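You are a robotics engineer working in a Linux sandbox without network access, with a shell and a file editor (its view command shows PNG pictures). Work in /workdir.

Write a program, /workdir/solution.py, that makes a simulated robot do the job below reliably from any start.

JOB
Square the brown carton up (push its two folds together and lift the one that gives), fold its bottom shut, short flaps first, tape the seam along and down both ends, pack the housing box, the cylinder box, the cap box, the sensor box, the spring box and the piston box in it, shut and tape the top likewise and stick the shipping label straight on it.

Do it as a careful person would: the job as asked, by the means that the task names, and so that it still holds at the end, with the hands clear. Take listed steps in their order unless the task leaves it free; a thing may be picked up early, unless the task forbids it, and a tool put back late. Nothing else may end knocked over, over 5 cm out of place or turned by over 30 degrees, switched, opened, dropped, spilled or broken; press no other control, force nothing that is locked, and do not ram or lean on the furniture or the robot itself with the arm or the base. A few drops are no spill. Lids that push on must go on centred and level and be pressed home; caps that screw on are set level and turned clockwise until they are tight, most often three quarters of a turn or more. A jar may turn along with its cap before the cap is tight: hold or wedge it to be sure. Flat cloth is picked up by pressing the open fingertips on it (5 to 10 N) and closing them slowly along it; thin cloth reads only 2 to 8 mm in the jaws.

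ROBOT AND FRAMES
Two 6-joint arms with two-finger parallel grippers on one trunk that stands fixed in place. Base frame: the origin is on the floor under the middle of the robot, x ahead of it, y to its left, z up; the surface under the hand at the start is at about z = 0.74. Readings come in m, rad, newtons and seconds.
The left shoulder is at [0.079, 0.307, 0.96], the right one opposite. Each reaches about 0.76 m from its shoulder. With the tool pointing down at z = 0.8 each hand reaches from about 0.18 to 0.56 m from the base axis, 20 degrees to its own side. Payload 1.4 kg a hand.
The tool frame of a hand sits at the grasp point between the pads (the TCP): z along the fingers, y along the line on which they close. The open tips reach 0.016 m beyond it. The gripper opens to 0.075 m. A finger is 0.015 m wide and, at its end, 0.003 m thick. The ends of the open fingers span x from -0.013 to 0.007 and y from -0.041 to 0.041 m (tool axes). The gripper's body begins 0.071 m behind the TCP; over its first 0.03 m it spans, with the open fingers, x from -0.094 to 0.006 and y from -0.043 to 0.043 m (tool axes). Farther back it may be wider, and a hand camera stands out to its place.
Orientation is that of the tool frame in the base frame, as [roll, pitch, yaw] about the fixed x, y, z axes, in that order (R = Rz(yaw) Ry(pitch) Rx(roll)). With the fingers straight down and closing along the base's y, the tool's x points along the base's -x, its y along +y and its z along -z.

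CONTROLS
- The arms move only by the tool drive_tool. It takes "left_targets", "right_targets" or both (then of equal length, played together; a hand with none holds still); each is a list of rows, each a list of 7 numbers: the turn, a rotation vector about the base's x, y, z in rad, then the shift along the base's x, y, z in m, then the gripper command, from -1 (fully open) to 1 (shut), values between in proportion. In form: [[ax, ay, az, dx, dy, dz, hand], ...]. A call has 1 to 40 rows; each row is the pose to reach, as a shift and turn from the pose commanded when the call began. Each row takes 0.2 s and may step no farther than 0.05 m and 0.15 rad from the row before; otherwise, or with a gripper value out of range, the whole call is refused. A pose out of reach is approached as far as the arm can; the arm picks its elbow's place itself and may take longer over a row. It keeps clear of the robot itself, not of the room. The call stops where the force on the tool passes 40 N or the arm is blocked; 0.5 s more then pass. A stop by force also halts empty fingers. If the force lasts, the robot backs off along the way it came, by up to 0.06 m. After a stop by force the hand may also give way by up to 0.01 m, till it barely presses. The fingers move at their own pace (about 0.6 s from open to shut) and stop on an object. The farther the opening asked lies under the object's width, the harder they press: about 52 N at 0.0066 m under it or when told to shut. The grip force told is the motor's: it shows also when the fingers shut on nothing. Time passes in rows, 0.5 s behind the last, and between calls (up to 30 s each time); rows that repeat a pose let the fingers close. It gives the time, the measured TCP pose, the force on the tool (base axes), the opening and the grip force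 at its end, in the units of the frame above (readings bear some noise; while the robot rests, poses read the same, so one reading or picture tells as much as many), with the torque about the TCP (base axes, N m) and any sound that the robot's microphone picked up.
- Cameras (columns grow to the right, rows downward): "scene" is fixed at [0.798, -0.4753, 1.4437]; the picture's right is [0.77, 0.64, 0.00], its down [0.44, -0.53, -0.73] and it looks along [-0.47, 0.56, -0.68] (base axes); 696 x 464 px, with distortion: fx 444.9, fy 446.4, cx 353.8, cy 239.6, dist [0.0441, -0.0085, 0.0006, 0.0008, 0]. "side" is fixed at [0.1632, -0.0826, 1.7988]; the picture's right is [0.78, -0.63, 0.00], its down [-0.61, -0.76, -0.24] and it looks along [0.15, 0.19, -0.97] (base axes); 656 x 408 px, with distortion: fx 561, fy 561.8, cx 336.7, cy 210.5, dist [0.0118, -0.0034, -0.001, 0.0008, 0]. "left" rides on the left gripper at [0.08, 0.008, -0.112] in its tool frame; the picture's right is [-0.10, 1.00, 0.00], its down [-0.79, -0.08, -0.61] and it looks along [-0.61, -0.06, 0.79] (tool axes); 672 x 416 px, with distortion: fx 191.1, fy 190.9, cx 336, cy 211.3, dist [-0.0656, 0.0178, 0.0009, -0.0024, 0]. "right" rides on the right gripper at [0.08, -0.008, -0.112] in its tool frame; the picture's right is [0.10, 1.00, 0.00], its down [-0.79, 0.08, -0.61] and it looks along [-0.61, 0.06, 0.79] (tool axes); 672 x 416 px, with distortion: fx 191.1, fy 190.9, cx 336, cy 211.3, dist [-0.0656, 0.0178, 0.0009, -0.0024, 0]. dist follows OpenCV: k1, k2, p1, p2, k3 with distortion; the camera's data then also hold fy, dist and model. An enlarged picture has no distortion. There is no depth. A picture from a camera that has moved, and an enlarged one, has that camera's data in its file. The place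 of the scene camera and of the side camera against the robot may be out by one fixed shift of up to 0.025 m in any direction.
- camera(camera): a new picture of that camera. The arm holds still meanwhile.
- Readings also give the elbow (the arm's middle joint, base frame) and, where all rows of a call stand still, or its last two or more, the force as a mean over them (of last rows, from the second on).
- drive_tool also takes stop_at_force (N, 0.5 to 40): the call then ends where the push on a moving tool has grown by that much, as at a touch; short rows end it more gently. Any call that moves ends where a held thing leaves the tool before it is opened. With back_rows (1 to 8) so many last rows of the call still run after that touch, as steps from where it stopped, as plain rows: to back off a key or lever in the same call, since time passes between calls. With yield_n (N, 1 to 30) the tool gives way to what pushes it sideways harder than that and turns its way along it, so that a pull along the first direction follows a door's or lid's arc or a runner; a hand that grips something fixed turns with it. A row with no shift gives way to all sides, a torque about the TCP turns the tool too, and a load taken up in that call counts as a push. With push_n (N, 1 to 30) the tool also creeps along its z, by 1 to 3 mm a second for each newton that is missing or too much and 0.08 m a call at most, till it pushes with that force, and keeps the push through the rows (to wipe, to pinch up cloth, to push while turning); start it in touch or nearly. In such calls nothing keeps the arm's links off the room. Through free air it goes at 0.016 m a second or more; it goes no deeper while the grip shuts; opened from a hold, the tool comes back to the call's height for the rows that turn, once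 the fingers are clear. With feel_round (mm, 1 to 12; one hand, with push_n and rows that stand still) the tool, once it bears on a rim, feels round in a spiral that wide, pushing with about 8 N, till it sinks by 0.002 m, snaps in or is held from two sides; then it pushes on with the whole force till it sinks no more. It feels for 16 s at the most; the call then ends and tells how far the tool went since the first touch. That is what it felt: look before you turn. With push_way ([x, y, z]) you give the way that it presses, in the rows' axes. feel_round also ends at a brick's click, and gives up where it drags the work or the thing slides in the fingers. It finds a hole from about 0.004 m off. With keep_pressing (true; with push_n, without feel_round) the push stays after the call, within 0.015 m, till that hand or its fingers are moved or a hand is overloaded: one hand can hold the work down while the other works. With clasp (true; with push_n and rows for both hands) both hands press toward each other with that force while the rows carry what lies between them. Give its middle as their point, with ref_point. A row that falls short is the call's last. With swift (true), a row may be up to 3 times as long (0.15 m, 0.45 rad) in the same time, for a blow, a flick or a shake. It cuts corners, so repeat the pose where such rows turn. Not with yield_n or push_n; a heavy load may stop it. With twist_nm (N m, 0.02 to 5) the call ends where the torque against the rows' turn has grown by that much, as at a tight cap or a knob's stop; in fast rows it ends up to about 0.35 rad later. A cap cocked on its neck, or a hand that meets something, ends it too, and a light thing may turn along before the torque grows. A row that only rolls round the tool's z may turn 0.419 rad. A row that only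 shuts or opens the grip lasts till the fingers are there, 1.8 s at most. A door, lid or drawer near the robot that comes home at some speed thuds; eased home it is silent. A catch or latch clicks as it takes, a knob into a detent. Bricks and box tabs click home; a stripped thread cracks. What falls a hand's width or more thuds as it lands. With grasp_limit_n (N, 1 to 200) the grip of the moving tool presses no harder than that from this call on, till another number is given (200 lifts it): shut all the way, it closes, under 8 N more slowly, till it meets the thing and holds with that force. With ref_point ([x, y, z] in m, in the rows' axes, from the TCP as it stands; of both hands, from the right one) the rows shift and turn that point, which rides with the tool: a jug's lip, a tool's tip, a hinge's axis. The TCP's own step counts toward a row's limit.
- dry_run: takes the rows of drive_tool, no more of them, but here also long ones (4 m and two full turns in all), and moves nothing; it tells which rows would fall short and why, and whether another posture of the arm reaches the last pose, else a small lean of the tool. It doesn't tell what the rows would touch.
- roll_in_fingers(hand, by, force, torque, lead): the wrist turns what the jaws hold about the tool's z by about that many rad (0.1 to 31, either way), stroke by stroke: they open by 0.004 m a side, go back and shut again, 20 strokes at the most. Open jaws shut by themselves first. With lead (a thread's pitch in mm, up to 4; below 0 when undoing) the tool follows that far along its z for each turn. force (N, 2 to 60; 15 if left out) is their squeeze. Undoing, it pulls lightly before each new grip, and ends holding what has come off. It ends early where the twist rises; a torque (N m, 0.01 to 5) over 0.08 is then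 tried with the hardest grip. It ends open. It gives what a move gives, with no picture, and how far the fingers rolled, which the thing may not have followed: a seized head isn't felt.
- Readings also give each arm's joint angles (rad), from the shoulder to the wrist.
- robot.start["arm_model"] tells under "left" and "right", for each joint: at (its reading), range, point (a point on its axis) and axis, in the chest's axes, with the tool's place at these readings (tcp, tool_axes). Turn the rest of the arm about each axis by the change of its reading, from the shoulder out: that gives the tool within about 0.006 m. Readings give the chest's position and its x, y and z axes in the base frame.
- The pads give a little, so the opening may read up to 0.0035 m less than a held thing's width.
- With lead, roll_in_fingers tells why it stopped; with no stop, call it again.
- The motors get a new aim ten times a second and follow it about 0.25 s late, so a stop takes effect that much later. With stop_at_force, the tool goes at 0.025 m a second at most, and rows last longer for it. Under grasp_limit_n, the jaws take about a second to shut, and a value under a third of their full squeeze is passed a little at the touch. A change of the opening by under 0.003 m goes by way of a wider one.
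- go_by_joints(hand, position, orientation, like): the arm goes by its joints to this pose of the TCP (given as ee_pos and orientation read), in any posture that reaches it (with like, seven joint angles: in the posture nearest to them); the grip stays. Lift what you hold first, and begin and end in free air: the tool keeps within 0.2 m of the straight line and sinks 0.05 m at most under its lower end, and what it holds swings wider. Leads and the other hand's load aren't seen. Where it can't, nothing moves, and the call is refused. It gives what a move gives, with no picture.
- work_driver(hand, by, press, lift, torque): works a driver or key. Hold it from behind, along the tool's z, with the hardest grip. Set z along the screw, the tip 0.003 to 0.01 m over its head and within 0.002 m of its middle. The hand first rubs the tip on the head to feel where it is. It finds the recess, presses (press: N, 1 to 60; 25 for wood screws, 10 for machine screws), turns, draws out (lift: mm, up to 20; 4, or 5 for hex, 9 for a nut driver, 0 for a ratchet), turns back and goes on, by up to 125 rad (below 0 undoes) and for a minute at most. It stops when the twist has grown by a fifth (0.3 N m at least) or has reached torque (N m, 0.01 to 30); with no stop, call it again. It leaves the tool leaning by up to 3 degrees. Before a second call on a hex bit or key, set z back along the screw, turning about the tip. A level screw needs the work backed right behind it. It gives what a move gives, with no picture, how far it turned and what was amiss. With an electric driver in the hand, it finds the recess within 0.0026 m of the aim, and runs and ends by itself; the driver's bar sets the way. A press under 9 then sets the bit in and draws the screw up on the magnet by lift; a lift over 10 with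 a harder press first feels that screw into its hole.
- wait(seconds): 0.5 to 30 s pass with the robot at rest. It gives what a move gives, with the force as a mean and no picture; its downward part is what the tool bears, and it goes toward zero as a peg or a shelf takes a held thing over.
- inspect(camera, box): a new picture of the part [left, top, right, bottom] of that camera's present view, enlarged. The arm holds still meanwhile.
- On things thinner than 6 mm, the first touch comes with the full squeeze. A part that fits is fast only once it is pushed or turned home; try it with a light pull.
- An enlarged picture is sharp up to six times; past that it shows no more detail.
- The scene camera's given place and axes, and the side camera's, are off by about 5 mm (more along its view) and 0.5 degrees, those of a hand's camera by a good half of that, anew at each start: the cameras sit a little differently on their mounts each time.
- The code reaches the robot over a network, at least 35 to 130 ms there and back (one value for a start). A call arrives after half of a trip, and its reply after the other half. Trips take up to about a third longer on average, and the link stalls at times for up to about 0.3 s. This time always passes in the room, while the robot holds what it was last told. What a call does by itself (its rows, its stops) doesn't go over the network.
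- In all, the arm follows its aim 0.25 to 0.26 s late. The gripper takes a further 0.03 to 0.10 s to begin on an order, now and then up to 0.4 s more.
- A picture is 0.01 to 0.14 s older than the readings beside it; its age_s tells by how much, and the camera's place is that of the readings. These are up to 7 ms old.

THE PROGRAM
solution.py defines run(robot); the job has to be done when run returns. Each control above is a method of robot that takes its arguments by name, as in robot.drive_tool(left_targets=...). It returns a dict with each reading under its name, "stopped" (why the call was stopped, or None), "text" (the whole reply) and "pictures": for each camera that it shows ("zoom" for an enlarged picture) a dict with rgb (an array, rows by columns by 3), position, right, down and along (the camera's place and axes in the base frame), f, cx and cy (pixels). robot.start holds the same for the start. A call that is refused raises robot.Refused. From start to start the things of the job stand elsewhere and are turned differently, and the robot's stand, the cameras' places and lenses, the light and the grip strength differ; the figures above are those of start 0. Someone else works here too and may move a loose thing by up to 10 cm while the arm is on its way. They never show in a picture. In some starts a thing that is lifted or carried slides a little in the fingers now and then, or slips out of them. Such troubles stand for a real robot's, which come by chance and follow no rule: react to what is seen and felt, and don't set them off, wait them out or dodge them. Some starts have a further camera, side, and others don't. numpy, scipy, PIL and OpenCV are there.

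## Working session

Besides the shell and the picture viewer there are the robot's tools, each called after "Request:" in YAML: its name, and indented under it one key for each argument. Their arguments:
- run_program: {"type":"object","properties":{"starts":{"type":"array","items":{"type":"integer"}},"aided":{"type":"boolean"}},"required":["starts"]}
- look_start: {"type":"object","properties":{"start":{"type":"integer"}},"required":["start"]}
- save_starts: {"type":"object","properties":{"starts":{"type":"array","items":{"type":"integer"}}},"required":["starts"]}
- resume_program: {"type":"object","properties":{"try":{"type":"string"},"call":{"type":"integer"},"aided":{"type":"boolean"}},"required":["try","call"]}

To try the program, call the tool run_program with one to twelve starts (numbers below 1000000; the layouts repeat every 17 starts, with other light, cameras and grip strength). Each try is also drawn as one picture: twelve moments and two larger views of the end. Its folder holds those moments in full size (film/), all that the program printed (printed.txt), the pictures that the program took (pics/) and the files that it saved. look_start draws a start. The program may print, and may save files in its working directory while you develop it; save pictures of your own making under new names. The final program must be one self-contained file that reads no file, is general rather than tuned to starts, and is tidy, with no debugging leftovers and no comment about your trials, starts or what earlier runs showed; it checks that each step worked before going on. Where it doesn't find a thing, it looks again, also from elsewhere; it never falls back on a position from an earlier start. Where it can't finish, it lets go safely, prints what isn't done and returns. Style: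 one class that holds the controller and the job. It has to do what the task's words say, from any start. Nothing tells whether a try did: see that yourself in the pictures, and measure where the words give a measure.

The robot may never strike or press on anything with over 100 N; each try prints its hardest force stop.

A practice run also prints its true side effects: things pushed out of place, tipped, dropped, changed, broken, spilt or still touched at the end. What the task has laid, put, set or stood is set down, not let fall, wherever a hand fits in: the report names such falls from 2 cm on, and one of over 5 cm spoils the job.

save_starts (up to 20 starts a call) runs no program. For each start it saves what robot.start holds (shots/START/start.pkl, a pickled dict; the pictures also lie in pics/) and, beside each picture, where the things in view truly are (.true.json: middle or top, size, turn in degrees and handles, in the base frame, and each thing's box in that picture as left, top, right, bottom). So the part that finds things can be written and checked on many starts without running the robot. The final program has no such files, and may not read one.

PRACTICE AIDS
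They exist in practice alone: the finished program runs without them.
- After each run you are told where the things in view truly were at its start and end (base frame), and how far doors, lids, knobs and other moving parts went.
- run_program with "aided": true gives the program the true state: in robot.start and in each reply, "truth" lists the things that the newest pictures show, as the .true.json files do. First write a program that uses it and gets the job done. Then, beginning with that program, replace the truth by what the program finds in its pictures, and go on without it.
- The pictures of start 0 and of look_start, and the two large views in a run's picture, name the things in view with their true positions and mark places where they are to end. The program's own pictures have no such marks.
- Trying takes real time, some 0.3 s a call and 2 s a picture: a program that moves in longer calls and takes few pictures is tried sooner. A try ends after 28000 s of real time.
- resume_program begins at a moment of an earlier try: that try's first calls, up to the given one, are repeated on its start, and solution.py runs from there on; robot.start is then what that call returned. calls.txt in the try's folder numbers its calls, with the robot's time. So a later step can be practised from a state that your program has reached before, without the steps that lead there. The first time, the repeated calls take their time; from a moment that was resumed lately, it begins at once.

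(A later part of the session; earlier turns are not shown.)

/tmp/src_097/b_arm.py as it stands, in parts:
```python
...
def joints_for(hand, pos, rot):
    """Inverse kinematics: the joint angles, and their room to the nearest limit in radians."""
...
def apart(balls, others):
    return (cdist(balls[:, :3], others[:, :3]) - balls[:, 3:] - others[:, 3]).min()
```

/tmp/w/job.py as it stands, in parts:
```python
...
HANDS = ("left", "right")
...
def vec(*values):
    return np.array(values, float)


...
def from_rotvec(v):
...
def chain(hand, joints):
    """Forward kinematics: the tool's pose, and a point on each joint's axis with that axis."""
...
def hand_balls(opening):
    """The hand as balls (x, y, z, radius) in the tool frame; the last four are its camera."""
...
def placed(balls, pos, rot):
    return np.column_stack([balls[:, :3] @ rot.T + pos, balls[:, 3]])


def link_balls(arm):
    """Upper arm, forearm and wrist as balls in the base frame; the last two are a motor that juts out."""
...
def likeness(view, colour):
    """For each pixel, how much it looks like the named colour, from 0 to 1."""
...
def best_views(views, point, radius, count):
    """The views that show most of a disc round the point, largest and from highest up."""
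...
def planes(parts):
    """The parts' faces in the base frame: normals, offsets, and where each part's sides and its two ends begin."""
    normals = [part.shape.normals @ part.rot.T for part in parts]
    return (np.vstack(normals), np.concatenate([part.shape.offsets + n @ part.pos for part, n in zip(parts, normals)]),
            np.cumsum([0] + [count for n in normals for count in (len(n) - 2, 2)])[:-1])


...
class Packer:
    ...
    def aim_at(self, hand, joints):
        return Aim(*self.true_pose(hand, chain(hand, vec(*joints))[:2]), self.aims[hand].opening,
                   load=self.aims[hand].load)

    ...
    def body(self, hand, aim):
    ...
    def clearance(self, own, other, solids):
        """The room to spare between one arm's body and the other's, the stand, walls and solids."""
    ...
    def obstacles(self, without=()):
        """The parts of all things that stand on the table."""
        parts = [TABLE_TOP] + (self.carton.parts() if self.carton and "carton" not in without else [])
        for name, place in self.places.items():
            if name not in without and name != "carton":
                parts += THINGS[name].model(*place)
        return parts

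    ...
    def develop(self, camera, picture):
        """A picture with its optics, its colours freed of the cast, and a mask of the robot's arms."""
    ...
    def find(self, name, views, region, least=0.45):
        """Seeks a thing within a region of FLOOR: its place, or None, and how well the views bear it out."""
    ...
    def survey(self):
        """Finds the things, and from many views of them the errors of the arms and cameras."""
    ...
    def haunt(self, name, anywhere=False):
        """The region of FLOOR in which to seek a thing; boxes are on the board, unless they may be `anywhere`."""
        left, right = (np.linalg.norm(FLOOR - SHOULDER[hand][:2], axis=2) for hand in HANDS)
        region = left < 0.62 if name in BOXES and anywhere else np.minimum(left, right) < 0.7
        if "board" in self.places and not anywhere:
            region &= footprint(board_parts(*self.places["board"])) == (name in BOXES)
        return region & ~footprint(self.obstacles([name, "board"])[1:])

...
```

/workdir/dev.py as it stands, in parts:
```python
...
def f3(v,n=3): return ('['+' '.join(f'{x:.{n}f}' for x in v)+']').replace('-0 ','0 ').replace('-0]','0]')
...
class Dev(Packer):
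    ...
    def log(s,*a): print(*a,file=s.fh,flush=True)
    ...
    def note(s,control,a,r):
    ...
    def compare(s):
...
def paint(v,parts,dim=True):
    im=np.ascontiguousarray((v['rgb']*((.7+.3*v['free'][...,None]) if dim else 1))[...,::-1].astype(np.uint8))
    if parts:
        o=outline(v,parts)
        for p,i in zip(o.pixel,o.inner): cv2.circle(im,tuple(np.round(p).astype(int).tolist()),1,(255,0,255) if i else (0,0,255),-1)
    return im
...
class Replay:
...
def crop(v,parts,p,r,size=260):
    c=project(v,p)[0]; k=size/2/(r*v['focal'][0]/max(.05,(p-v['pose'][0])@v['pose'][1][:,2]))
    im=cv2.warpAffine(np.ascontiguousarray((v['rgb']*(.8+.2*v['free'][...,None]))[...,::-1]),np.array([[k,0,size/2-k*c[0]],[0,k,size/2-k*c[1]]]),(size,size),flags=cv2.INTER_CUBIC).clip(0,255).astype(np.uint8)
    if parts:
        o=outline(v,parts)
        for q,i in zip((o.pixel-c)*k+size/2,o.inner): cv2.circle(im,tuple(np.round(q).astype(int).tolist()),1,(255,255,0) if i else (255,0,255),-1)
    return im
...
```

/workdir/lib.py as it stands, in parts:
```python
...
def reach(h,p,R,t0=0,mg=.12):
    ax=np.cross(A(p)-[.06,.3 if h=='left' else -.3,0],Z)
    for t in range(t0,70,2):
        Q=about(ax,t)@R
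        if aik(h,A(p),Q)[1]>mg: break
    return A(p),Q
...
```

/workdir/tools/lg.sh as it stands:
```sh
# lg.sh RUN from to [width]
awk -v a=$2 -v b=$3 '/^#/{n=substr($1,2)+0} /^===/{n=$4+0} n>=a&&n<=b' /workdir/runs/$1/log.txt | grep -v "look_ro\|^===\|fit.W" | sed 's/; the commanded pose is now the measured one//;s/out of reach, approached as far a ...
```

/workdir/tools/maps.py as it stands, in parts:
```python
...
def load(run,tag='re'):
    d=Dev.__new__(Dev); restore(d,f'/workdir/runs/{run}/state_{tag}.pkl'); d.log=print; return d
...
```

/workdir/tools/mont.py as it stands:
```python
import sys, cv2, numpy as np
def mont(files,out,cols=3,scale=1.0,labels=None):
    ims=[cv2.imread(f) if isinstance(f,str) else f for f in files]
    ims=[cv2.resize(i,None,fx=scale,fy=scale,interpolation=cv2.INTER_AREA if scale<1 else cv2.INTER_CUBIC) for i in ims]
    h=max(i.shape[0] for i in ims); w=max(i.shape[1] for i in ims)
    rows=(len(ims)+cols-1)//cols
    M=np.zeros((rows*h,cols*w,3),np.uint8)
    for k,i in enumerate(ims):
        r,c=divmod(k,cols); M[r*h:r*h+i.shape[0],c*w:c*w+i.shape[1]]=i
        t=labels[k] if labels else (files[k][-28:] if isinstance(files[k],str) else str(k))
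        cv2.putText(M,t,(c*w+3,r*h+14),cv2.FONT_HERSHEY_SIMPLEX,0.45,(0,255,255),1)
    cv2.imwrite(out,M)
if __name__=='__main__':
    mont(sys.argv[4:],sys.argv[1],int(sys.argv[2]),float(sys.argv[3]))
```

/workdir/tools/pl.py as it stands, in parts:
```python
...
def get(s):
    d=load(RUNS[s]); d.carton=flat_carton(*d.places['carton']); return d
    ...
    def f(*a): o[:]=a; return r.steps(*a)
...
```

```bash
cd /tmp/w; cat > /tmp/a5.py <<'E'
import sys; sys.path.insert(0,'/workdir/tools')
from pl import *
run=sys.argv[1]; N=int(sys.argv[2]); d=load(run,f'fail{N}'); h='right'
fh=open(f'/workdir/runs/{run}/rec.pkl','rb')
while True:
    n,c,A,r=pickle.load(fh)
    if n==N: break
p0,R0=d.sent[h]
print(r[h+'_joint angles'],r[h+'_elbow'])
for row in np.r_[[np.zeros(7)],A[h+'_targets']][:12]:
    j=joints_for(h,p0+row[3:6],from_rotvec(row[:3])@R0)[0]; b=d.body(h,d.aim_at(h,j)); o=d.body('left',d.aims['left'])
    print(f3(j,2),f3([d.clearance(b,o,STAND)]),'beam',f3([gap(x,planes([BEAM])) for x in (b.told[:-9],b.told[-9:-6],b.told[-6:-2],b.told[-2:],b.links[-3:])]),'pole',f3([gap(x,planes([POLE])) for x in (b.told,b.links)]),'own upper',f3([apart(x,b.links[:5]) for x in (b.told[:-9],b.told[-9:-6],b.told[-6:-2],b.told[-2:],b.links[-3:])]))
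E
python3 /tmp/a5.py 097_start127 155; sed -n 92,105p /workdir/src/b_arm.py; cd /workdir; grep -h "would meet the robot" runs/09[247]*/log.txt | sed 's/.*!!//' | sed 's/out of reach, approached as far as the arm can://' | cut -c1-150
```

```text
[-0.578, -0.356, 0.0, 2.388, 1.091, 1.045, 0.187] [0.0, -0.2614, 1.2043]
[-0.57 -0.34 2.39 1.02 1.09 0.08] [0.025] beam [0.070 0.127 0.111 0.176 0.159] pole [0.300 0.217] own upper [0.081 0.112 0.012 0.156 0.122]
[-0.56 -0.23 2.38 0.94 1.14 -0.05] [0.025] beam [0.072 0.123 0.089 0.171 0.152] pole [0.323 0.234] own upper [0.099 0.121 0.010 0.163 0.129]
[-0.51 -0.21 2.37 0.93 1.20 -0.13] [0.025] beam [0.079 0.128 0.084 0.179 0.159] pole [0.333 0.239] own upper [0.106 0.126 0.013 0.167 0.133]
[-0.47 -0.19 2.36 0.92 1.25 -0.19] [0.025] beam [0.084 0.131 0.080 0.183 0.162] pole [0.341 0.243] own upper [0.110 0.130 0.018 0.170 0.135]
[-0.45 -0.17 2.35 0.91 1.27 -0.23] [0.025] beam [0.088 0.132 0.076 0.184 0.162] pole [0.348 0.246] own upper [0.112 0.133 0.023 0.172 0.137]
[-0.44 -0.15 2.35 0.89 1.29 -0.27] [0.025] beam [0.091 0.133 0.072 0.186 0.163] pole [0.355 0.250] own upper [0.114 0.135 0.029 0.174 0.139]
[-0.43 -0.13 2.35 0.87 1.32 -0.31] [0.025] beam [0.095 0.134 0.069 0.187 0.163] pole [0.363 0.253] own upper [0.116 0.138 0.035 0.176 0.141]
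[-0.42 -0.11 2.33 0.87 1.34 -0.35] [0.025] beam [0.100 0.137 0.068 0.190 0.166] pole [0.372 0.256] own upper [0.119 0.143 0.043 0.179 0.145]
[-0.41 -0.08 2.32 0.86 1.37 -0.39] [0.025] beam [0.105 0.140 0.068 0.193 0.169] pole [0.381 0.260] own upper [0.122 0.147 0.051 0.183 0.148]
[-0.40 -0.06 2.30 0.86 1.39 -0.44] [0.025] beam [0.109 0.143 0.068 0.196 0.171] pole [0.390 0.263] own upper [0.125 0.152 0.059 0.186 0.151]
[-0.40 -0.04 2.29 0.85 1.42 -0.48] [0.025] beam [0.111 0.146 0.069 0.199 0.174] pole [0.399 0.266] own upper [0.128 0.156 0.068 0.190 0.155]
[-0.39 -0.01 2.27 0.85 1.44 -0.52] [0.025] beam [0.112 0.149 0.070 0.203 0.177] pole [0.405 0.269] own upper [0.132 0.159 0.076 0.193 0.157]
def link_balls(arm):
    """Upper arm, forearm and wrist as balls in the base frame; the last two are a motor that juts out."""
    _, shoulder, elbow, pitch, yaw, _ = arm.points
    fore = from_rotvec(arm.axes[1] * np.arctan2(ELBOW_OFFSET, FOREARM)) @ unit(pitch - elbow)
    shares, motor = np.arange(9)[:, None] / 8, cross(unit(yaw - pitch), arm.axes[3])
    centres = np.vstack([shoulder + shares * (elbow - shoulder), pitch - (1 - shares) * FOREARM * fore,
                         (pitch + yaw) / 2, yaw, yaw + 0.035 * motor, yaw + 0.07 * motor])
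    return np.column_stack([centres, np.full(len(centres), 0.035)])


def apart(balls, others):
    return (cdist(balls[:, :3], others[:, :3]) - balls[:, 3:] - others[:, 3]).min()


 right hand  row 11 (row 11: the arm would meet the robot's body; short by 0.004 m and 0.087 rad)
 right hand  row 1 (row 1: the arm would meet the robot's body; short by 0.036 m and 0.07 rad)
 right hand  row 1 (row 1: the arm would meet the robot's body; short by 0.036 m and 0.07 rad)
 right hand  row 1 (row 1: the arm would meet the robot's body; short by 0.036 m and 0.07 rad)
 right hand  row 1 (row 1: the arm would meet the robot's body; short by 0.036 m and 0.07 rad)
 right hand  row 1 (row 1: the arm would meet the robot's body; short by 0.032 m and 0.0 rad)
 right hand  row 1 (row 1: the arm would meet the robot's body; short by 0.032 m and 0.0 rad)
 right hand  row 1 (row 1: the arm would meet the robot's body; short by 0.032 m and 0.0 rad)
 right hand  row 1 (row 1: the arm would meet the robot's body; short by 0.032 m and 0.0 rad)
 right hand  row 1 (row 1: the arm would meet the robot's body; short by 0.032 m and 0.0 rad)
 right hand  row 1 (row 1: the arm would meet the robot's body; short by 0.032 m and 0.0 rad)
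 right hand  row 1 (row 1: the arm would meet the robot's body; short by 0.032 m and 0.0 rad)
 right hand  row 1 (row 1: the arm would meet the robot's body; short by 0.032 m and 0.0 rad)
 right hand  row 1 (row 1: the arm would meet the robot's body; short by 0.031 m and 0.14 rad)
 right hand  row 1 (row 1: the arm would meet the robot's body; short by 0.031 m and 0.14 rad)
 right hand  row 1 (row 1: the arm would meet the robot's body; short by 0.031 m and 0.14 rad)
 right hand  row 1 (row 1: the arm would meet the robot's body; short by 0.031 m and 0.14 rad)
 right hand  row 1 (row 1: the arm would meet the robot's body; short by 0.031 m and 0.14 rad)
 right hand  row 1 (row 1: the arm would meet the robot's body; short by 0.031 m and 0.14 rad)
 right hand  row 1 (row 1: the arm would meet the robot's body; short by 0.031 m and 0.14 rad)
 right hand  row 1 (row 1: the arm would meet the robot's body; short by 0.031 m and 0.14 rad)
 right hand  row 1 (row 1: the arm would meet the robot's body; short by 0.031 m and 0.14 rad)
 right hand  row 1 (row 1: the arm would meet the robot's body; short by 0.031 m and 0.14 rad)
```

```bash
cd /workdir; grep "would meet the robot" runs/0[89]*/log.txt | sed 's/out of reach, approached as far as the arm can://' | awk -F'[: ]' '!s[$1]++' | cut -c6-200; cat > /tmp/a6.py <<'E'
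import sys; sys.path.insert(0,'/workdir/tools')
from pl import *
import glob
# own-arm distance of commanded rows
def one(f):
    fh=open(f,'rb'); sent={}; o=[]; best=(1,)
    while True:
        try: n,c,A,r=pickle.load(fh)
        except EOFError: break
        rd=lambda h:(vec(*r[h+'_ee_pos']),Rotation.from_euler('xyz',r[h+'_orientation']).as_matrix())
        if c=='start' or r.get('stopped'): sent={h:rd(h) for h in HANDS}; continue
        if not sent: return ''
        if c=='go_by_joints': sent[A['hand']]=(vec(*A['position']),Rotation.from_euler('xyz',A['orientation']).as_matrix())
        if c!='drive_tool': continue
        sh=re.findall(r"(left|right) hand out of reach.*?row (\d+): ([^;]*)",r['text'])
        for h in HANDS:
            if h+'_targets' not in A: continue
            rows=np.array(A[h+'_targets'])[:min([int(s[1]) for s in sh]+[99])]
            for i,row in enumerate(rows):
                p,R=sent[h][0]+row[3:6],from_rotvec(row[:3])@sent[h][1]
                if i%2 and i<len(rows)-1: continue
                arm=chain(h,joints_for(h,p,R)[0]); B=placed(hand_balls(round((1-row[6])*WIDE/2,3)),p,R); L=link_balls(arm)
                g=apart(B,L[:6]); bad=i==len(rows)-1 and any(s[0]==h for s in sh)
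                if bad: return f'{f.split("/")[-2]} best {best} FIRST SHORT #{n} {sh[0][2][-22:]} own {g*1e3:.0f} stand {gap(np.vstack([B,L[-5:]]),STAND)*1e3:.0f}'
                best=min(best,(round(float(g),3),n,h))
            sent[h]=(p,R)
    return f'{f.split("/")[-2]} best {best}'
for o in Pool(2).imap(one,sorted(glob.glob('/workdir/runs/09[0247]*/rec.pkl'))): print(o)
E
cd /tmp/w; python3 /tmp/a6.py
```

```text
085_start68/log.txt:#392 approac Re[-1 1 -4]  !! right hand  row 14 (row 14: the arm would meet the robot's body; short by 0.005 m and 0.087 rad)
092_start85/log.txt:#462 approac Re[5 3 -1]  !! right hand  row 11 (row 11: the arm would meet the robot's body; short by 0.004 m and 0.087 rad)
092_start98/log.txt:#84 square_ Le[-6 6 -1] Re[-2 1 36]  !! right hand  row 1 (row 1: the arm would meet the robot's body; short by 0.032 m and 0.0 rad)
097_start127/log.txt:#155 approac Re[-67 134 75]  !! right hand  row 1 (row 1: the arm would meet the robot's body; short by 0.031 m and 0.14 rad)
090_start101 best (0.023, 120, 'left')
090_start85 best (0.051, 19, 'right') FIRST SHORT #395 uld meet the other arm own 302 stand 43
090_start88 best (1,)
090_start94 best (0.051, 19, 'right')
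090_start95 best (1,)
090_start97 best (0.043, 72, 'left')
090_start98 best (0.051, 19, 'right')
090_start99 best (0.051, 19, 'right')
092_start101 best (0.021, 75, 'left')
092_start106 best (0.031, 103, 'right') FIRST SHORT #176 uld meet the other arm own 177 stand 132
092_start109 best (0.051, 19, 'right')
092_start85 best (0.049, 83, 'left') FIRST SHORT #462  meet the robot's body own 81 stand 10
092_start88 best (0.051, 19, 'right') FIRST SHORT #367  meet the robot's body own 204 stand 26
092_start95 best (0.014, 66, 'left') FIRST SHORT #339  meet the robot's body own 197 stand 17
092_start97 best (0.044, 71, 'left')
092_start98 best (0.051, 19, 'right') FIRST SHORT #77  meet the robot's body own 91 stand 18
094_start103 best (0.024, 197, 'right')
094_start107 best (0.051, 19, 'right')
094_start108 best (0.039, 306, 'left')
094_start111 best (0.051, 19, 'right')
094_start115 best (0.035, 331, 'left')
094_start116 best (0.047, 319, 'left')
094_start117 best (0.051, 19, 'right')
094_start126 best (0.045, 113, 'right') FIRST SHORT #266 (1 is at the shoulder) own 116 stand 148
097_start119 best (0.034, 188, 'right')
097_start123 best (0.051, 19, 'right')
097_start127 best (0.012, 151, 'right') FIRST SHORT #151  meet the robot's body own 11 stand 71
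097_start128 best (0.051, 19, 'right')
097_start130 best (0.051, 19, 'right')
097_start131 best (0.044, 73, 'left')
097_start132 best (0.042, 112, 'left')
097_start143 best (0.043, 112, 'right')
```

```bash
cd /workdir; cat tools/resurvey.py; sed -n 130,466p src/c_vision.py
```

```text
import sys; sys.path.insert(0,'/workdir'); sys.path.insert(0,'/workdir/tools')
from dev import *
from mont import mont
from multiprocessing import Pool
class D(Dev):
    def travel(s,*a): pass
    def look(s,c):
        if len(s.V)>=20: return s.V[0]
        for n,k,a,r in s.robot.it:
            if 'left_ee_pos' in r: s.readings=r
            s.note(k,a,r); s.calls=n; s.sent={h:s.read_pose(h) for h in HANDS}
            if k=='camera': v=s.develop(c,r['pictures'][c]); s.V.append(v); return v
def one(run):
    run=os.path.abspath(run); os.makedirs(f'/tmp/m{os.getpid()}',exist_ok=True); cwd=os.getcwd(); os.chdir(f'/tmp/m{os.getpid()}'); t=time.time()
    d=D(Replay(run)); d.V=[]
    try: d.survey()
    except Exception as e: d.log(repr(e) if isinstance(e,(RuntimeError,AttributeError)) else traceback.format_exc()[-300:])
    d.aims={h:Aim(*d.true_pose(h),WIDE) for h in HANDS}; d.n=d.calls; d.keep('survey'); os.system(f'cp state_survey.pkl {run}/state_re.pkl'); d.compare(); print(run[-14:],round(time.time()-t),open('log.txt').read().strip(),'\n   ',''.join(str(min(9,int(v.get('share',0)*10))) for v in d.V),f3(d.errors['left'][6:9]*1e3,0),f3(d.errors['right'][6:9]*1e3,0)); os.chdir(cwd)
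    if os.environ.get('T'): return np.hstack([crop(v,d.obstacles()[1:],p,.09) for n in os.environ['T'].split() for p in [vec(*d.places[n][:2],.77)] for v in best_views(d.V,p,.05,2)])
if __name__=='__main__':
    r=Pool(2).map(one,sys.argv[1:],1)
    if os.environ.get('T'): cv2.imwrite('/workdir/v/a.png',np.vstack(r))

# The label's frame: x along its length, away from the end that sticks out of the feeder.
LABEL_LENGTH, LABEL_WIDTH, FEEDER_HEIGHT = 0.114, 0.076, 0.075
LABEL = block(-LABEL_LENGTH / 2, LABEL_LENGTH / 2, -LABEL_WIDTH / 2, LABEL_WIDTH / 2, -0.0002, 0.0002)
FEEDER = block(-0.034, 0.084, -0.06, 0.06, -FEEDER_HEIGHT, -0.001)


def label_parts(middle, slope, x, y, yaw):
    """A label with its middle at this point of a site's frame."""
    return [Part(LABEL, vec(x, y, 0) + turn(Z, yaw) @ middle, turn(Z, yaw) @ turn(Y, slope), "paper")]


def feeder_parts(x, y, yaw):
    label, = label_parts((TABLE + FEEDER_HEIGHT) * Z, 0, x, y, yaw)
    return [label, label._replace(shape=FEEDER, colour="")]


# A thing's model by x, y and yaw; the colour, width and height of the patch that it shows; how many
# such patches are worth a closer look; and the yaws to try.
Thing = namedtuple("Thing", "model colour width height patches yaws")
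THINGS = {"carton": Thing(flat_parts, "card", 0.24, 0.01, 1, range(-180, 0, 6)),
          "board": Thing(board_parts, "card", 0.22, 0.008, 3, range(-180, 0, 6)),
          **{name: Thing(partial(box_parts, name), colour, 0.05, 0.01 + size[2] / 2, 4, range(-180, 0, 12))
             for name, (colour, size) in sorted(BLOCKS.items(), key=lambda item: item[1][0] == "white")},
          **{name: Thing(partial(gun_parts, name), "red", 0.16 if roll else 0.09, 0.053, 2, range(-180, 180, 6))
             for name, (roll, _) in GUN_STANCES.items()},
          "label": Thing(feeder_parts, "paper", 0.08, FEEDER_HEIGHT, 4, range(-110, 70, 10))}
SOUGHT = [name for name in THINGS if " on " not in name]


# ---------------------------------------------------------------- seeing

# Hue, its tolerance and the least and greatest saturation, in the plane of log(R/G) and log(B/G).
HUES = {"card": (-56, 16, 0.17, 9), "tape": (-58, 13, 0.52, 9), "red": (-3, 22, 0.33, 9),
        "green": (-143, 28, 0.33, 9), "blue": (116, 28, 0.28, 9), "yellow": (-84, 13, 0.38, 9),
        "table": (-162, 35, 0.11, 0.4)}
TABLE_TONE = vec(-0.21, -0.07, 0)

Edges = namedtuple("Edges", "part local pixel normal inner scale")


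def ramp(value, edge, width):
    return np.clip(0.5 + (value - edge) / width, 0, 1)


def likeness(view, colour):
    """For each pixel, how much it looks like the named colour, from 0 to 1."""
    if colour not in view["maps"]:
        red, blue, light = cv2.split(view["tone"])
        saturation = np.hypot(red, blue)
        if colour == "white":
            like = ramp(-saturation, -0.16, 0.08) * ramp(light, -0.7, 0.2)
        elif colour == "paper":
            like = ramp(-saturation, -0.13, 0.1) * ramp(light, 0.25, 0.25)
        elif colour == "black":
            like = ramp(-saturation, -0.26, 0.1) * ramp(-light, 0.65, 0.3)
        else:
            hue, spread, least, most = HUES[colour]
            off = np.abs(wrap(np.degrees(np.arctan2(blue, red)) - hue))
            like = ramp(-off, -spread, 10) * ramp(saturation, least, 0.12) * ramp(-saturation, -most, 0.12)
        view["maps"][colour] = like.astype(np.float32)
    return view["maps"][colour]


def project(view, points, pose=None):
    """Pixels of points in the base frame; those far outside the field get negative ones."""
    pos, rot = pose or view["pose"]
    local = (np.atleast_2d(points) - pos) @ rot
    depth = np.maximum(local[..., 2], 1e-6)
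    x, y = np.clip(local[..., 0] / depth, -9, 9), np.clip(local[..., 1] / depth, -9, 9)
    k1, k2, p1, p2, k3 = view["dist"]
    r = x * x + y * y
    gain = 1 + r * (k1 + r * (k2 + r * k3))
    bent = np.stack([x * gain + 2 * p1 * x * y + p2 * (r + 2 * x * x),
                     y * gain + p1 * (r + 2 * y * y) + 2 * p2 * x * y], -1)
    return np.where(r[..., None] < 6, bent * view["focal"] + view["middle"], -999)


def rays(view, pixels):
    """Unit directions of pixels in the base frame."""
    (fx, fy), (cx, cy) = view["focal"], view["middle"]
    flat = cv2.undistortPointsIter(np.asarray(pixels, float).reshape(-1, 1, 2),
                                   np.array([[fx, 0, cx], [0, fy, cy], [0, 0, 1]]), view["dist"],
                                   None, None, (3, 20, 1e-7))[:, 0]
    ways = np.column_stack([flat, np.ones(len(flat))]) @ view["pose"][1].T
    return ways / np.linalg.norm(ways, axis=1)[:, None]


def sample(image, pixels):
    """The image's values at an array of pixels; zero outside it."""
    flat = pixels.reshape(-1, 2).astype(np.float32)
    grid = np.resize(flat, (len(flat) // 1024 + 1, 1024, 2))
    values = cv2.remap(image, grid[..., 0], grid[..., 1], cv2.INTER_LINEAR)
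    return values.reshape(-1, *image.shape[2:])[:len(flat)].reshape(pixels.shape[:-1] + image.shape[2:])


def first_hits(origin, ways, parts):
    """Distance to, index of and face normal of the first part that each ray meets."""
    nearest, which, normal = np.full(len(ways), np.inf), np.full(len(ways), -1), np.zeros((len(ways), 3))
    for index, part in enumerate(parts):
        normals = part.shape.normals @ part.rot.T
        slope = ways @ normals.T + 1e-12
        reach = (part.shape.offsets - normals @ (origin - part.pos)) / slope
        entries = np.where(slope < 0, reach, -np.inf)
        enter = entries.max(1)
        hit = (enter < np.where(slope > 0, reach, np.inf).min(1)) & (enter > 0) & (enter < nearest)
        nearest[hit], which[hit], normal[hit] = enter[hit], index, normals[entries.argmax(1)[hit]]
    return nearest, which, normal


def outline(view, parts, screens=(), spacing=0.008):
    """Points on the edges of the parts that should show in the view; `screens` only hide them."""
    eye = view["pose"][0]
    owner, local, along, outward = [], [], [], []
    for index, part in enumerate(parts):
        shape = part.shape
        facing = shape.normals @ (part.rot.T @ (eye - part.pos)) > shape.offsets
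        for edge in np.flatnonzero(facing[shape.faces[:, 0]] != facing[shape.faces[:, 1]]):
            run = shape.ends[edge] - shape.starts[edge]
            count = int(np.linalg.norm(run) / spacing + 0.5)
            if count and part.colour:
                local.append(shape.starts[edge] + np.outer((np.arange(count) + 0.5) / count, run))
                owner += [index] * count
                along += [part.rot @ unit(run)] * count
                outward += [part.rot @ shape.normals[shape.faces[edge]].sum(0)] * count
    owner, local = np.array(owner, int), np.vstack(local + [np.zeros((0, 3))])
    along, outward = np.reshape(along, (-1, 3)), np.reshape(outward, (-1, 3))
    points = on_parts(parts, owner, local)
    distance = np.linalg.norm(points - eye, axis=1)
    ways = (points - eye) / distance[:, None]
    aside = np.cross(ways, along)
    aside *= (np.sign((aside * outward).sum(1)) / (np.linalg.norm(aside, axis=1) + 1e-9))[:, None]
    solids = list(parts) + list(screens)
    nudge = aside / distance[:, None]
    before, _, own_face = first_hits(eye, ways - 0.004 * nudge, solids)
    beyond, behind, next_face = first_hits(eye, ways + 0.004 * nudge, solids)
    colours = np.array([part.colour for part in solids] + [""])
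    inner = colours[behind] == colours[owner]
    pixel = project(view, points)
    tangent = project(view, points + 0.001 * along) - pixel
    normal = tangent[:, ::-1] * (1, -1) / (np.linalg.norm(tangent, axis=1)[:, None] + 1e-9)
    scale = (normal * (project(view, points + 0.001 * aside) - pixel)).sum(1) / 0.001
    normal *= np.sign(scale)[:, None]
    keep = (np.minimum(before, beyond) > distance - 0.015) & (np.abs(scale) > 50)
    keep &= first_hits(eye, ways, solids)[0] > distance - 0.002
    keep &= ~inner | ((own_face * next_face).sum(1) < 0.7)
    if view["free"] is not None:
        keep &= sample(view["free"], pixel) > 0.9
    return Edges(*(field[keep] for field in (owner, local, pixel, normal, inner, np.abs(scale))))


def on_parts(parts, owner, local):
    """Points given in their parts' frames, in the base frame."""
    rots, origins = np.array([part.rot for part in parts]), np.array([part.pos for part in parts])
    return np.einsum("nij,nj->ni", rots[owner], local) + origins[owner]


def match(view, parts, edges, reach):
    """Seeks each edge point across its edge, as far as `reach`: the pixels found and their quality."""
    if not len(edges.part):
        return edges.pixel, np.zeros(0)
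    span = np.clip(reach * edges.scale, 3, 60)
    steps = np.arange(-int(span.max()) - 5, int(span.max()) + 6)
    tangent = edges.normal[:, ::-1] * (1, -1)
    lines = (edges.pixel[:, None, None] + steps[:, None, None] * edges.normal[:, None, None]
             + vec(-1.5, 0, 1.5)[:, None] * tangent[:, None, None])
    like = np.zeros(lines.shape[:2])
    colours = np.array([part.colour for part in parts])[edges.part]
    for colour in set(colours):
        like[colours == colour] = sample(likeness(view, colour), lines[colours == colour]).mean(2)
    shade = sample(view["rgb"], lines).mean(2)
    slope = np.linalg.norm(np.gradient(shade, axis=1), axis=2)
    inside = np.maximum(np.roll(like, 1, 1), (np.roll(like, 2, 1) + np.roll(like, 3, 1)) / 2)
    outside = (np.roll(like, -2, 1) + np.roll(like, -3, 1) + np.roll(like, -4, 1)) / 3
    fits = np.where(edges.inner[:, None], 0.6 * inside * outside, np.clip(inside - outside, 0, 1))
    quality = fits * slope / (slope + np.where(edges.inner, 6, 2)[:, None])
    quality *= (slope >= np.roll(slope, 1, 1)) & (slope >= np.roll(slope, -1, 1)) & (np.abs(steps) <= span[:, None])
    free = sample(view["free"], lines[:, :, 1])
    quality *= (np.roll(free, 4, 1) > 0.9) & (np.roll(free, -4, 1) > 0.9)
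    best = (quality * np.exp(-(steps / span[:, None]) ** 2)).argmax(1)
    rows = np.arange(len(best))
    low, top, high = (slope[rows, (best + k) % len(steps)] for k in (-1, 0, 1))
    offset = steps[best] + np.clip(0.5 * (high - low) / (2 * top - low - high + 1e-6), -0.5, 0.5)
    return edges.pixel + offset[:, None] * edges.normal, quality[rows, best]


def sightings(view, parts, reach, screens=(), spacing=0.008):
    """The edge points that were found, at the pixels where they were, and how many were sought."""
    edges = outline(view, parts, screens, spacing)
    pixel, quality = match(view, parts, edges, reach)
    return Edges(*(field[quality > 0.25] for field in edges._replace(pixel=pixel))), np.sum(~edges.inner)


def misses(view, parts, edges, pose=None):
    """How far, in metres at the thing, the model's edges lie from where they were seen."""
    pixel = project(view, on_parts(parts, edges.part, edges.local), pose)
    return np.clip(((pixel - edges.pixel) * edges.normal).sum(1) / edges.scale, -0.1, 0.1)


def fit(views, model, guess, spread, reaches=(0.02, 0.012, 0.007, 0.004), screens=(), pose_of=None):
    """Fits the numbers of a model, and by `pose_of` those of the camera, to the edges in the views.

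    `spread` gives the guess's standard deviations, or its covariance. Returns the numbers, their
    covariance and the share of the outline that was found where the model puts it.
    """
    guess, spread = np.array(guess, float), np.array(spread, float)
    covariance = np.diag(spread ** 2) if spread.ndim == 1 else spread
    whiten = np.linalg.inv(np.linalg.cholesky(covariance))
    steps = 0.01 * np.sqrt(np.diag(covariance))

    def gaps(x):
        parts = model(x)
        return np.concatenate([misses(view, parts, edges, pose_of and pose_of(x))
                               for view, (edges, _) in zip(views, seen)])

    def residuals(x):
        return np.r_[gaps(x) / noise, whiten @ (x - guess)]

    x = guess
    for reach in reaches:
        for view in views if pose_of else ():
            view["pose"] = pose_of(x)
        seen = [sightings(view, model(x), reach, screens) for view in views]
        inner = np.concatenate([edges.inner for edges, _ in seen])
        blur = np.concatenate([1 / edges.scale for edges, _ in seen])
        noise = np.hypot(reach / 3, blur) * np.where(inner, 2, 1)
        x = least_squares(residuals, x, steps, 1, np.r_[np.full(len(noise), 0.7), np.full(len(x), np.inf)])
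    now = residuals(x)
    good = np.abs(gaps(x)) < np.hypot(0.002, blur)
    slopes = np.column_stack([residuals(x + step) - now for step in np.diag(steps)]) / steps
    slopes = slopes[np.r_[good, np.ones(len(x), bool)]]
    return x, np.linalg.inv(slopes.T @ slopes), np.sum(good & ~inner) / (sum(n for _, n in seen) + 4)


def cover(view, parts, others, middle):
    """The area that looks like card, less all other, that the parts cover in a view where no other card shows."""
    grid = np.stack(np.meshgrid(*(np.arange(2, size, 4) for size in view["free"].shape[::-1])), -1).reshape(-1, 2)
    (eye, rot), ways = view["pose"], rays(view, grid)
    covered = np.isin(first_hits(eye, ways, [*parts, *others])[1], range(len(parts)))
    covered &= first_hits(eye, ways, [part for part in others if part.colour == "card"])[1] < 0
    area = (4 * np.linalg.norm(middle - eye) / view["focal"][0]) ** 2 * (ways @ rot[:, 2]) ** 3
    return (area * (2 * sample(likeness(view, "card"), grid) - 1))[covered & (sample(view["free"], grid) > 0.9)].sum()


def inner_edges(view, parts, screens):
    """How many more points of the edges between faces of one colour show in a view than chance would bring."""
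    edges = outline(view, parts, screens)
    pixel, quality = match(view, parts, edges, 0.004)
    found = (quality > 0.25) & (np.linalg.norm(pixel - edges.pixel, axis=1) < np.hypot(0.002 * edges.scale, 1))
    return (found - 0.4)[edges.inner].sum()


def search(views, model, middle, radius, yaws, screens=(), step=0.006):
    """Tries a model at all places within `radius` of the middle: rows of score, x, y and yaw, best first."""
    shifts = np.mgrid[-radius:radius + 1e-6:step, -radius:radius + 1e-6:step, 0:1].reshape(3, -1).T
    found = []
    for yaw in yaws:
        parts, score = model(*middle, yaw), np.zeros(len(shifts))
        for view in views:
            edges = outline({**view, "free": None}, parts, screens, 0.012)
            colours = np.array([part.colour for part in parts])[edges.part]
            for colour in set(colours):
                use = (colours == colour) & ~edges.inner
                pixels = project(view, on_parts(parts, edges.part[use], edges.local[use]) + shifts[:, None])
                across = edges.normal[use] * np.maximum(0.55 * step * edges.scale[use], 1.5)[:, None]
                like = likeness(view, colour)
                score += ((sample(like, pixels - across) - sample(like, pixels + across))
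                          * sample(view["free"], pixels)).sum(1) / np.sum(~edges.inner)
        found.append((score.max(), *(middle + shifts[score.argmax(), :2]), yaw))
    peaks = [row for k, row in enumerate(found) if row[0] >= max(found[k - 1][0], found[(k + 1) % len(found)][0])]
    return np.array(sorted(peaks, reverse=True))


CELL = 0.01
FLOOR = np.stack(np.meshgrid(np.arange(-0.3, 1.0, CELL), np.arange(-0.9, 0.9, CELL), indexing="ij"), -1)


def from_above(view, image, height):
    """The image laid on the grid FLOOR at this height."""
    return sample(image, project(view, np.dstack([FLOOR, np.full(FLOOR.shape[:2], height)])))


def on_floor(grid, points):
    return sample(grid, ((points[..., :2] - FLOOR[0, 0]) / CELL)[..., ::-1])


def mosaic(views, colour, height):
    """For each cell of FLOOR, how much it looks like the colour at this height above the table."""
    like = sum(from_above(view, likeness(view, colour) * view["free"], TABLE + height) for view in views)
    return like / (sum(from_above(view, view["free"], TABLE + height) for view in views) + 0.3)


def patches(cover, width, region, count):
    """The middles of the clearest patches of about this width within a region of FLOOR."""
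    blur = width / CELL / 3
    cover = (cv2.GaussianBlur(cover, (0, 0), blur) - 0.9 * cv2.GaussianBlur(cover, (0, 0), 2 * blur)) * region
    middles = []
    while len(middles) < count and cover.max() > 0.03:
        middles.append(FLOOR[np.unravel_index(cover.argmax(), cover.shape)])
        cover[np.linalg.norm(FLOOR - middles[-1], axis=2) < width] = 0
    return middles


def best_views(views, point, radius, count):
    """The views that show most of a disc round the point, largest and from highest up."""
    def worth(view):
        ring = project(view, [point + radius * heading(angle) for angle in range(0, 360, 30)])
        sight = view["pose"][0] - point
        return sample(view["free"], ring).mean() ** 4 * view["focal"][0] * sight[2] ** 2 / np.linalg.norm(sight) ** 3

    return sorted(views, key=worth, reverse=True)[:count]


def footprint(parts, margin=0.0):
    """The cells of FLOOR under the parts."""
    cells = np.zeros(FLOOR.shape[:2], np.uint8)
    for part in parts:
        corners = ((part.shape.starts @ part.rot.T + part.pos)[:, :2] - FLOOR[0, 0]) / CELL
        cv2.fillConvexPoly(cells, cv2.convexHull(np.round(corners[:, ::-1]).astype(np.int32)), 1)
    size = 2 * round(margin / CELL) + 1
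    return cv2.dilate(cells, np.ones((size, size), np.uint8)) > 0


def depth_within(cells):
    """For each cell of FLOOR, how deep it lies within a region; below zero outside it."""
    return CELL * (cv2.distanceTransform(cells, cv2.DIST_L2, 5) - cv2.distanceTransform(1 - cells, cv2.DIST_L2, 5))


def colour_cast(view, tone):
    """A camera's colour cast and brightness, told by the green top of the table."""
    near = (np.abs(FLOOR[..., 0] - 0.45) < 0.25) & (np.abs(FLOOR[..., 1]) < 0.5)
    tones = from_above(view, tone, TABLE)[near & (from_above(view, np.ones_like(tone[..., 0]), TABLE) > 0.99)]
    green = -tones[:, 0] - tones[:, 1]
    rough = np.median(tones[(green > np.percentile(green, 75)) & (green < np.percentile(green, 97))], 0)
    table = np.median(tones[np.linalg.norm(tones[:, :2] - rough[:2], axis=1) < 0.06], 0)
    return (table - TABLE_TONE).astype(np.float32)
```

```bash
cd /tmp/w; cat > /tmp/a7.py <<'E'
import sys; sys.path.insert(0,'/workdir/tools')
from pl import *
import glob
for f in sorted(glob.glob('/workdir/runs/0[89]*/state_survey.pkl')):
    s=pickle.load(open(f,'rb')); e=s['errors']
    if 'side' in e and (f.split('/')[-2][:3]=='097' or max(np.abs(e[c][:3]).max() for c in('scene','side'))>.045): print(f.split('/')[-2],*[f3(np.r_[e[c][:3]*1e3,np.degrees(e[c][3:])*10],0) for c in ('scene','side')],f3(s['cameras']['side']['position'],2))
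E
python3 /tmp/a7.py; cd /workdir; python3 tools/resurvey.py runs/097_start131 runs/097_start123; grep "fit[34] " runs/097_start131/log.txt | awk '{printf $2" "}'; cat tools/views.py
```

```text
097_start119 [15 2 29 5 -1 1] [-5 -17 20 8 -3 5] [-0.09 0.39 2.07]
097_start127 [10 -2 8 6 -7 2] [17 -28 18 14 3 2] [0.29 -0.18 1.77]
097_start130 [-6 -9 14 4 -2 -3] [21 4 19 -6 7 0] [0.10 0.26 2.10]
097_start131 [2 0 12 1 -2 1] [-13 73 -4 -7 -1 3] [0.11 0.48 2.14]
097_start132 [-21 1 3 1 -7 -2] [-7 -6 15 6 4 -1] [0.24 0.17 1.80]
097_start143 [-19 -10 12 2 -8 -8] [-3 -18 10 6 4 3] [0.19 -0.36 1.78]
0.75 0.55 0.49 0.65 0.72 0.63 0.62 0.65 0.62 0.47 0.62 0.54 0.67 0.64 0.62 0.56 0.58 0.64 0.52 0.58 0.56 0.62 0.53 0.57 0.68 0.74 0.74 0.74 0.72 0.72 0.72 0.67 0.65 0.58 0.58 0.61 0.60 0.59 0.55 0.69 0.64 0.54 0.50 0.60 0.49 0.46 0.46 """rebuild the views of a run: V(run,tag,calls) with the state kept under tag"""
import sys; sys.path.insert(0,'/workdir')
import os; os.makedirs('/tmp/mock',exist_ok=True); os.chdir('/tmp/mock')
from dev import *
def V(run,tag,calls):
    run='/workdir/runs/'+run; d=Dev(None,f'{run}/state_{tag}.pkl'); o=[]
    for n,c,a,r in records(run):
        if 'left_ee_pos' in r and n<=max(calls): d.readings=r
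        if n in calls and c in('camera','inspect'): o.append(d.develop(a['camera'],r['pictures']['zoom' if c=='inspect' else a['camera']])); d.note(c,a,r)
    return d,o
def show(views,parts,p,r,size=400,cols=4):
    I=[crop(v,parts,p,r,size) for v in views]; I+=[0*I[0]]*(-len(I)%min(cols,len(I)))
    cv2.imwrite('/workdir/v/a.png',np.vstack([np.hstack(I[i:i+cols]) for i in range(0,len(I),cols)]))
def raw(run):
    f=open('/workdir/runs/'+run+'/rec.pkl','rb')
    while True:
        try: yield pickle.load(f)
        except EOFError: return
def am(a,b):
    D=np.linalg.norm(a[:,None,:3]-b[:,:3],axis=2)-a[:,3:]-b[:,3]; i=np.unravel_index(D.argmin(),D.shape); return f'{D.min()*1e3:.0f}({i[0]},{i[1]})'multiprocessing.pool.RemoteTraceback: 
"""
Traceback (most recent call last):
  File "/workdir/tools/resurvey.py", line 18, in one
    d.aims={h:Aim(*d.true_pose(h),WIDE) for h in HANDS}; d.n=d.calls; d.keep('survey'); os.system(f'cp state_survey.pkl {run}/state_re.pkl'); d.compare(); print(run[-14:],round(time.time()-t),open('log.txt').read().strip(),'\n   ',''.join(str(min(9,int(v.get('share',0)*10))) for v in d.V),f3(d.errors['left'][6:9]*1e3,0),f3(d.errors['right'][6:9]*1e3,0)); os.chdir(cwd)
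                                                                                                                                              ~~~~~~~~~^^
  File "/workdir/dev.py", line 119, in compare
    if t: s.gauge=np.r_[(s.places['carton']+.075*heading(s.places['carton'][2])-t['centre'])[:2],0]
                         ~~~~~~~~^^^^^^^^^^
KeyError: 'carton'
"""

The above exception was the direct cause of the following exception:

Traceback (most recent call last):
  File "/workdir/tools/resurvey.py", line 21, in <module>
    r=Pool(2).map(one,sys.argv[1:],1)
KeyError: 'carton'
```

```bash
cd /workdir; cat > tools/resurvey.py <<'E'
import sys; sys.path.insert(0,'/workdir'); sys.path.insert(0,'/workdir/tools')
from dev import *
from multiprocessing import Pool
class D(Dev):
    def look_round(s,postures):
        if s.V: return []
        for n,k,a,r in s.robot.it:
            if 'left_ee_pos' in r: s.readings=r
            s.note(k,a,r); s.n=n
            if k=='camera':
                s.V.append(s.develop(a['camera'],r['pictures'][a['camera']]))
                if a['camera']==[c for c in s.cameras if c not in HANDS][-1]: return list(s.V)
def prep(run):
    run=os.path.abspath(run); os.makedirs(f'/tmp/m{os.getpid()}',exist_ok=True); os.chdir(f'/tmp/m{os.getpid()}')
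    d=D(Replay(run)); d.V=[]; d.rec=open(os.devnull,'wb')
    if open(run+'/log.txt').readline().startswith('no side'): d.cameras.pop('side'); d.errors.pop('side')
    return d
def one(run):
    cwd=os.getcwd(); t=time.time(); d=prep(run)
    try: d.survey(); d.compare()
    except Exception as e: d.log(repr(e) if isinstance(e,RuntimeError) else traceback.format_exc()[-300:])
    L=open('log.txt').read().strip(); E=np.array([list(map(float,m.split())) for m in re.findall(r'\[([^\]]*)\]',L)] or [[0,0,0]]); E-=np.median(E,0)
    print(run[-12:],round(time.time()-t),L if np.abs(E).max()>5 or not L.startswith('err') else 'ok',''.join(str(min(9,int(v.get('share',0)*10))) for v in d.V),*[f3(d.errors[c][:3]*1e3,0) for c in d.errors if c not in HANDS],list(d.cameras)[3:],flush=True); os.chdir(cwd)
    if os.environ.get('T'): return np.hstack([crop(v,d.obstacles()[1:],p,.09) for n in os.environ['T'].split() for p in [vec(*d.places[n][:2],.77)] for v in best_views(d.V,p,.05,4)])
if __name__=='__main__':
    r=Pool(2).map(one,sys.argv[1:],1)
    if os.environ.get('T'): cv2.imwrite('/workdir/v/a.png',np.vstack(r))
E
T=cylinder python3 tools/resurvey.py runs/097_start131 runs/097_start123
```

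```text
097_start123 13 err  car[-2 -2 -1] boa[3 2 0] hou[5 0 -1] cyl[13 11 -9] cap[4 1 -1] spr[4 1 -1] pis[2 0 0] sen[2 0 0] gun[-5 -1 0] lab[-7 0 -1] 8787688998787787778 [-14 -1 -5] []
097_start131 13 ok 77867998798988887672 [2 0 12] [-13 73 -4] ['side']
```

View /workdir/v/a.png

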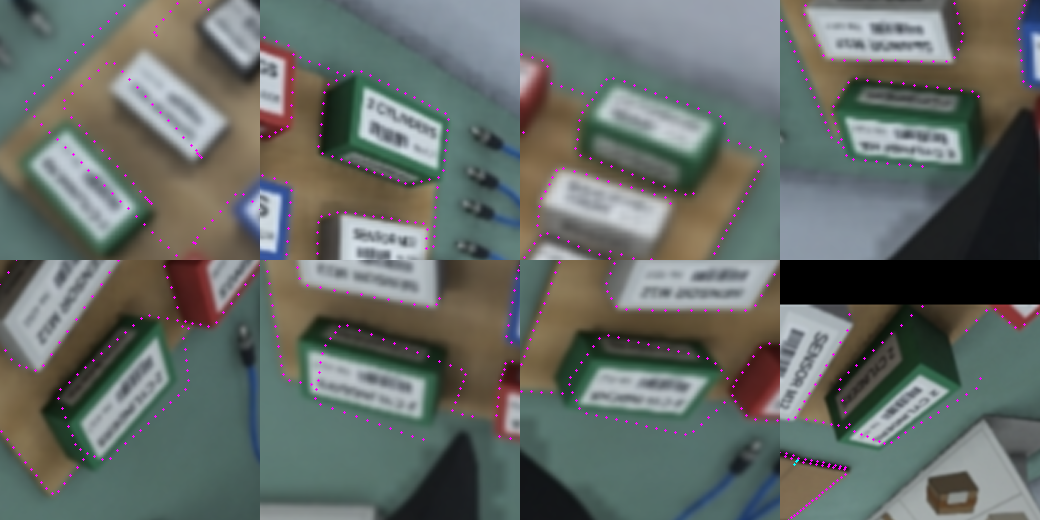

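```bash
cd /workdir; cat > /tmp/a8.py <<'E'
import sys; sys.path.insert(0,'/workdir/tools')
from resurvey import *
d=prep('/workdir/runs/097_start131'); d.survey(); v=d.V[-1]
a=cv2.resize(paint(v,d.obstacles()[1:]),(640,400)); b=cv2.resize(np.uint8(255*likeness(v,'card')*v['free']),(640,400))
d=prep('/workdir/runs/097_start123'); d.survey(); p=vec(*d.places['cylinder'][:2],.77)
vs=best_views(d.V,p,.05,5)
c=np.hstack([crop({**v,'rgb':255*np.dstack([likeness(v,'green')]*3)},None,p,.09,256) for v in vs])
cv2.imwrite('/workdir/v/a.png',np.vstack([np.hstack([a,np.dstack([b]*3)]),c]))
print(d.places['cylinder'],d.find('cylinder',d.V,d.haunt('cylinder')))
E
python3 /tmp/a8.py
```

```text
[   0.45370286    0.21389351 -105.8227481 ] (array([  0.44406622,   0.20040936, -97.48742212]), np.float64(0.4446865130616882))
```

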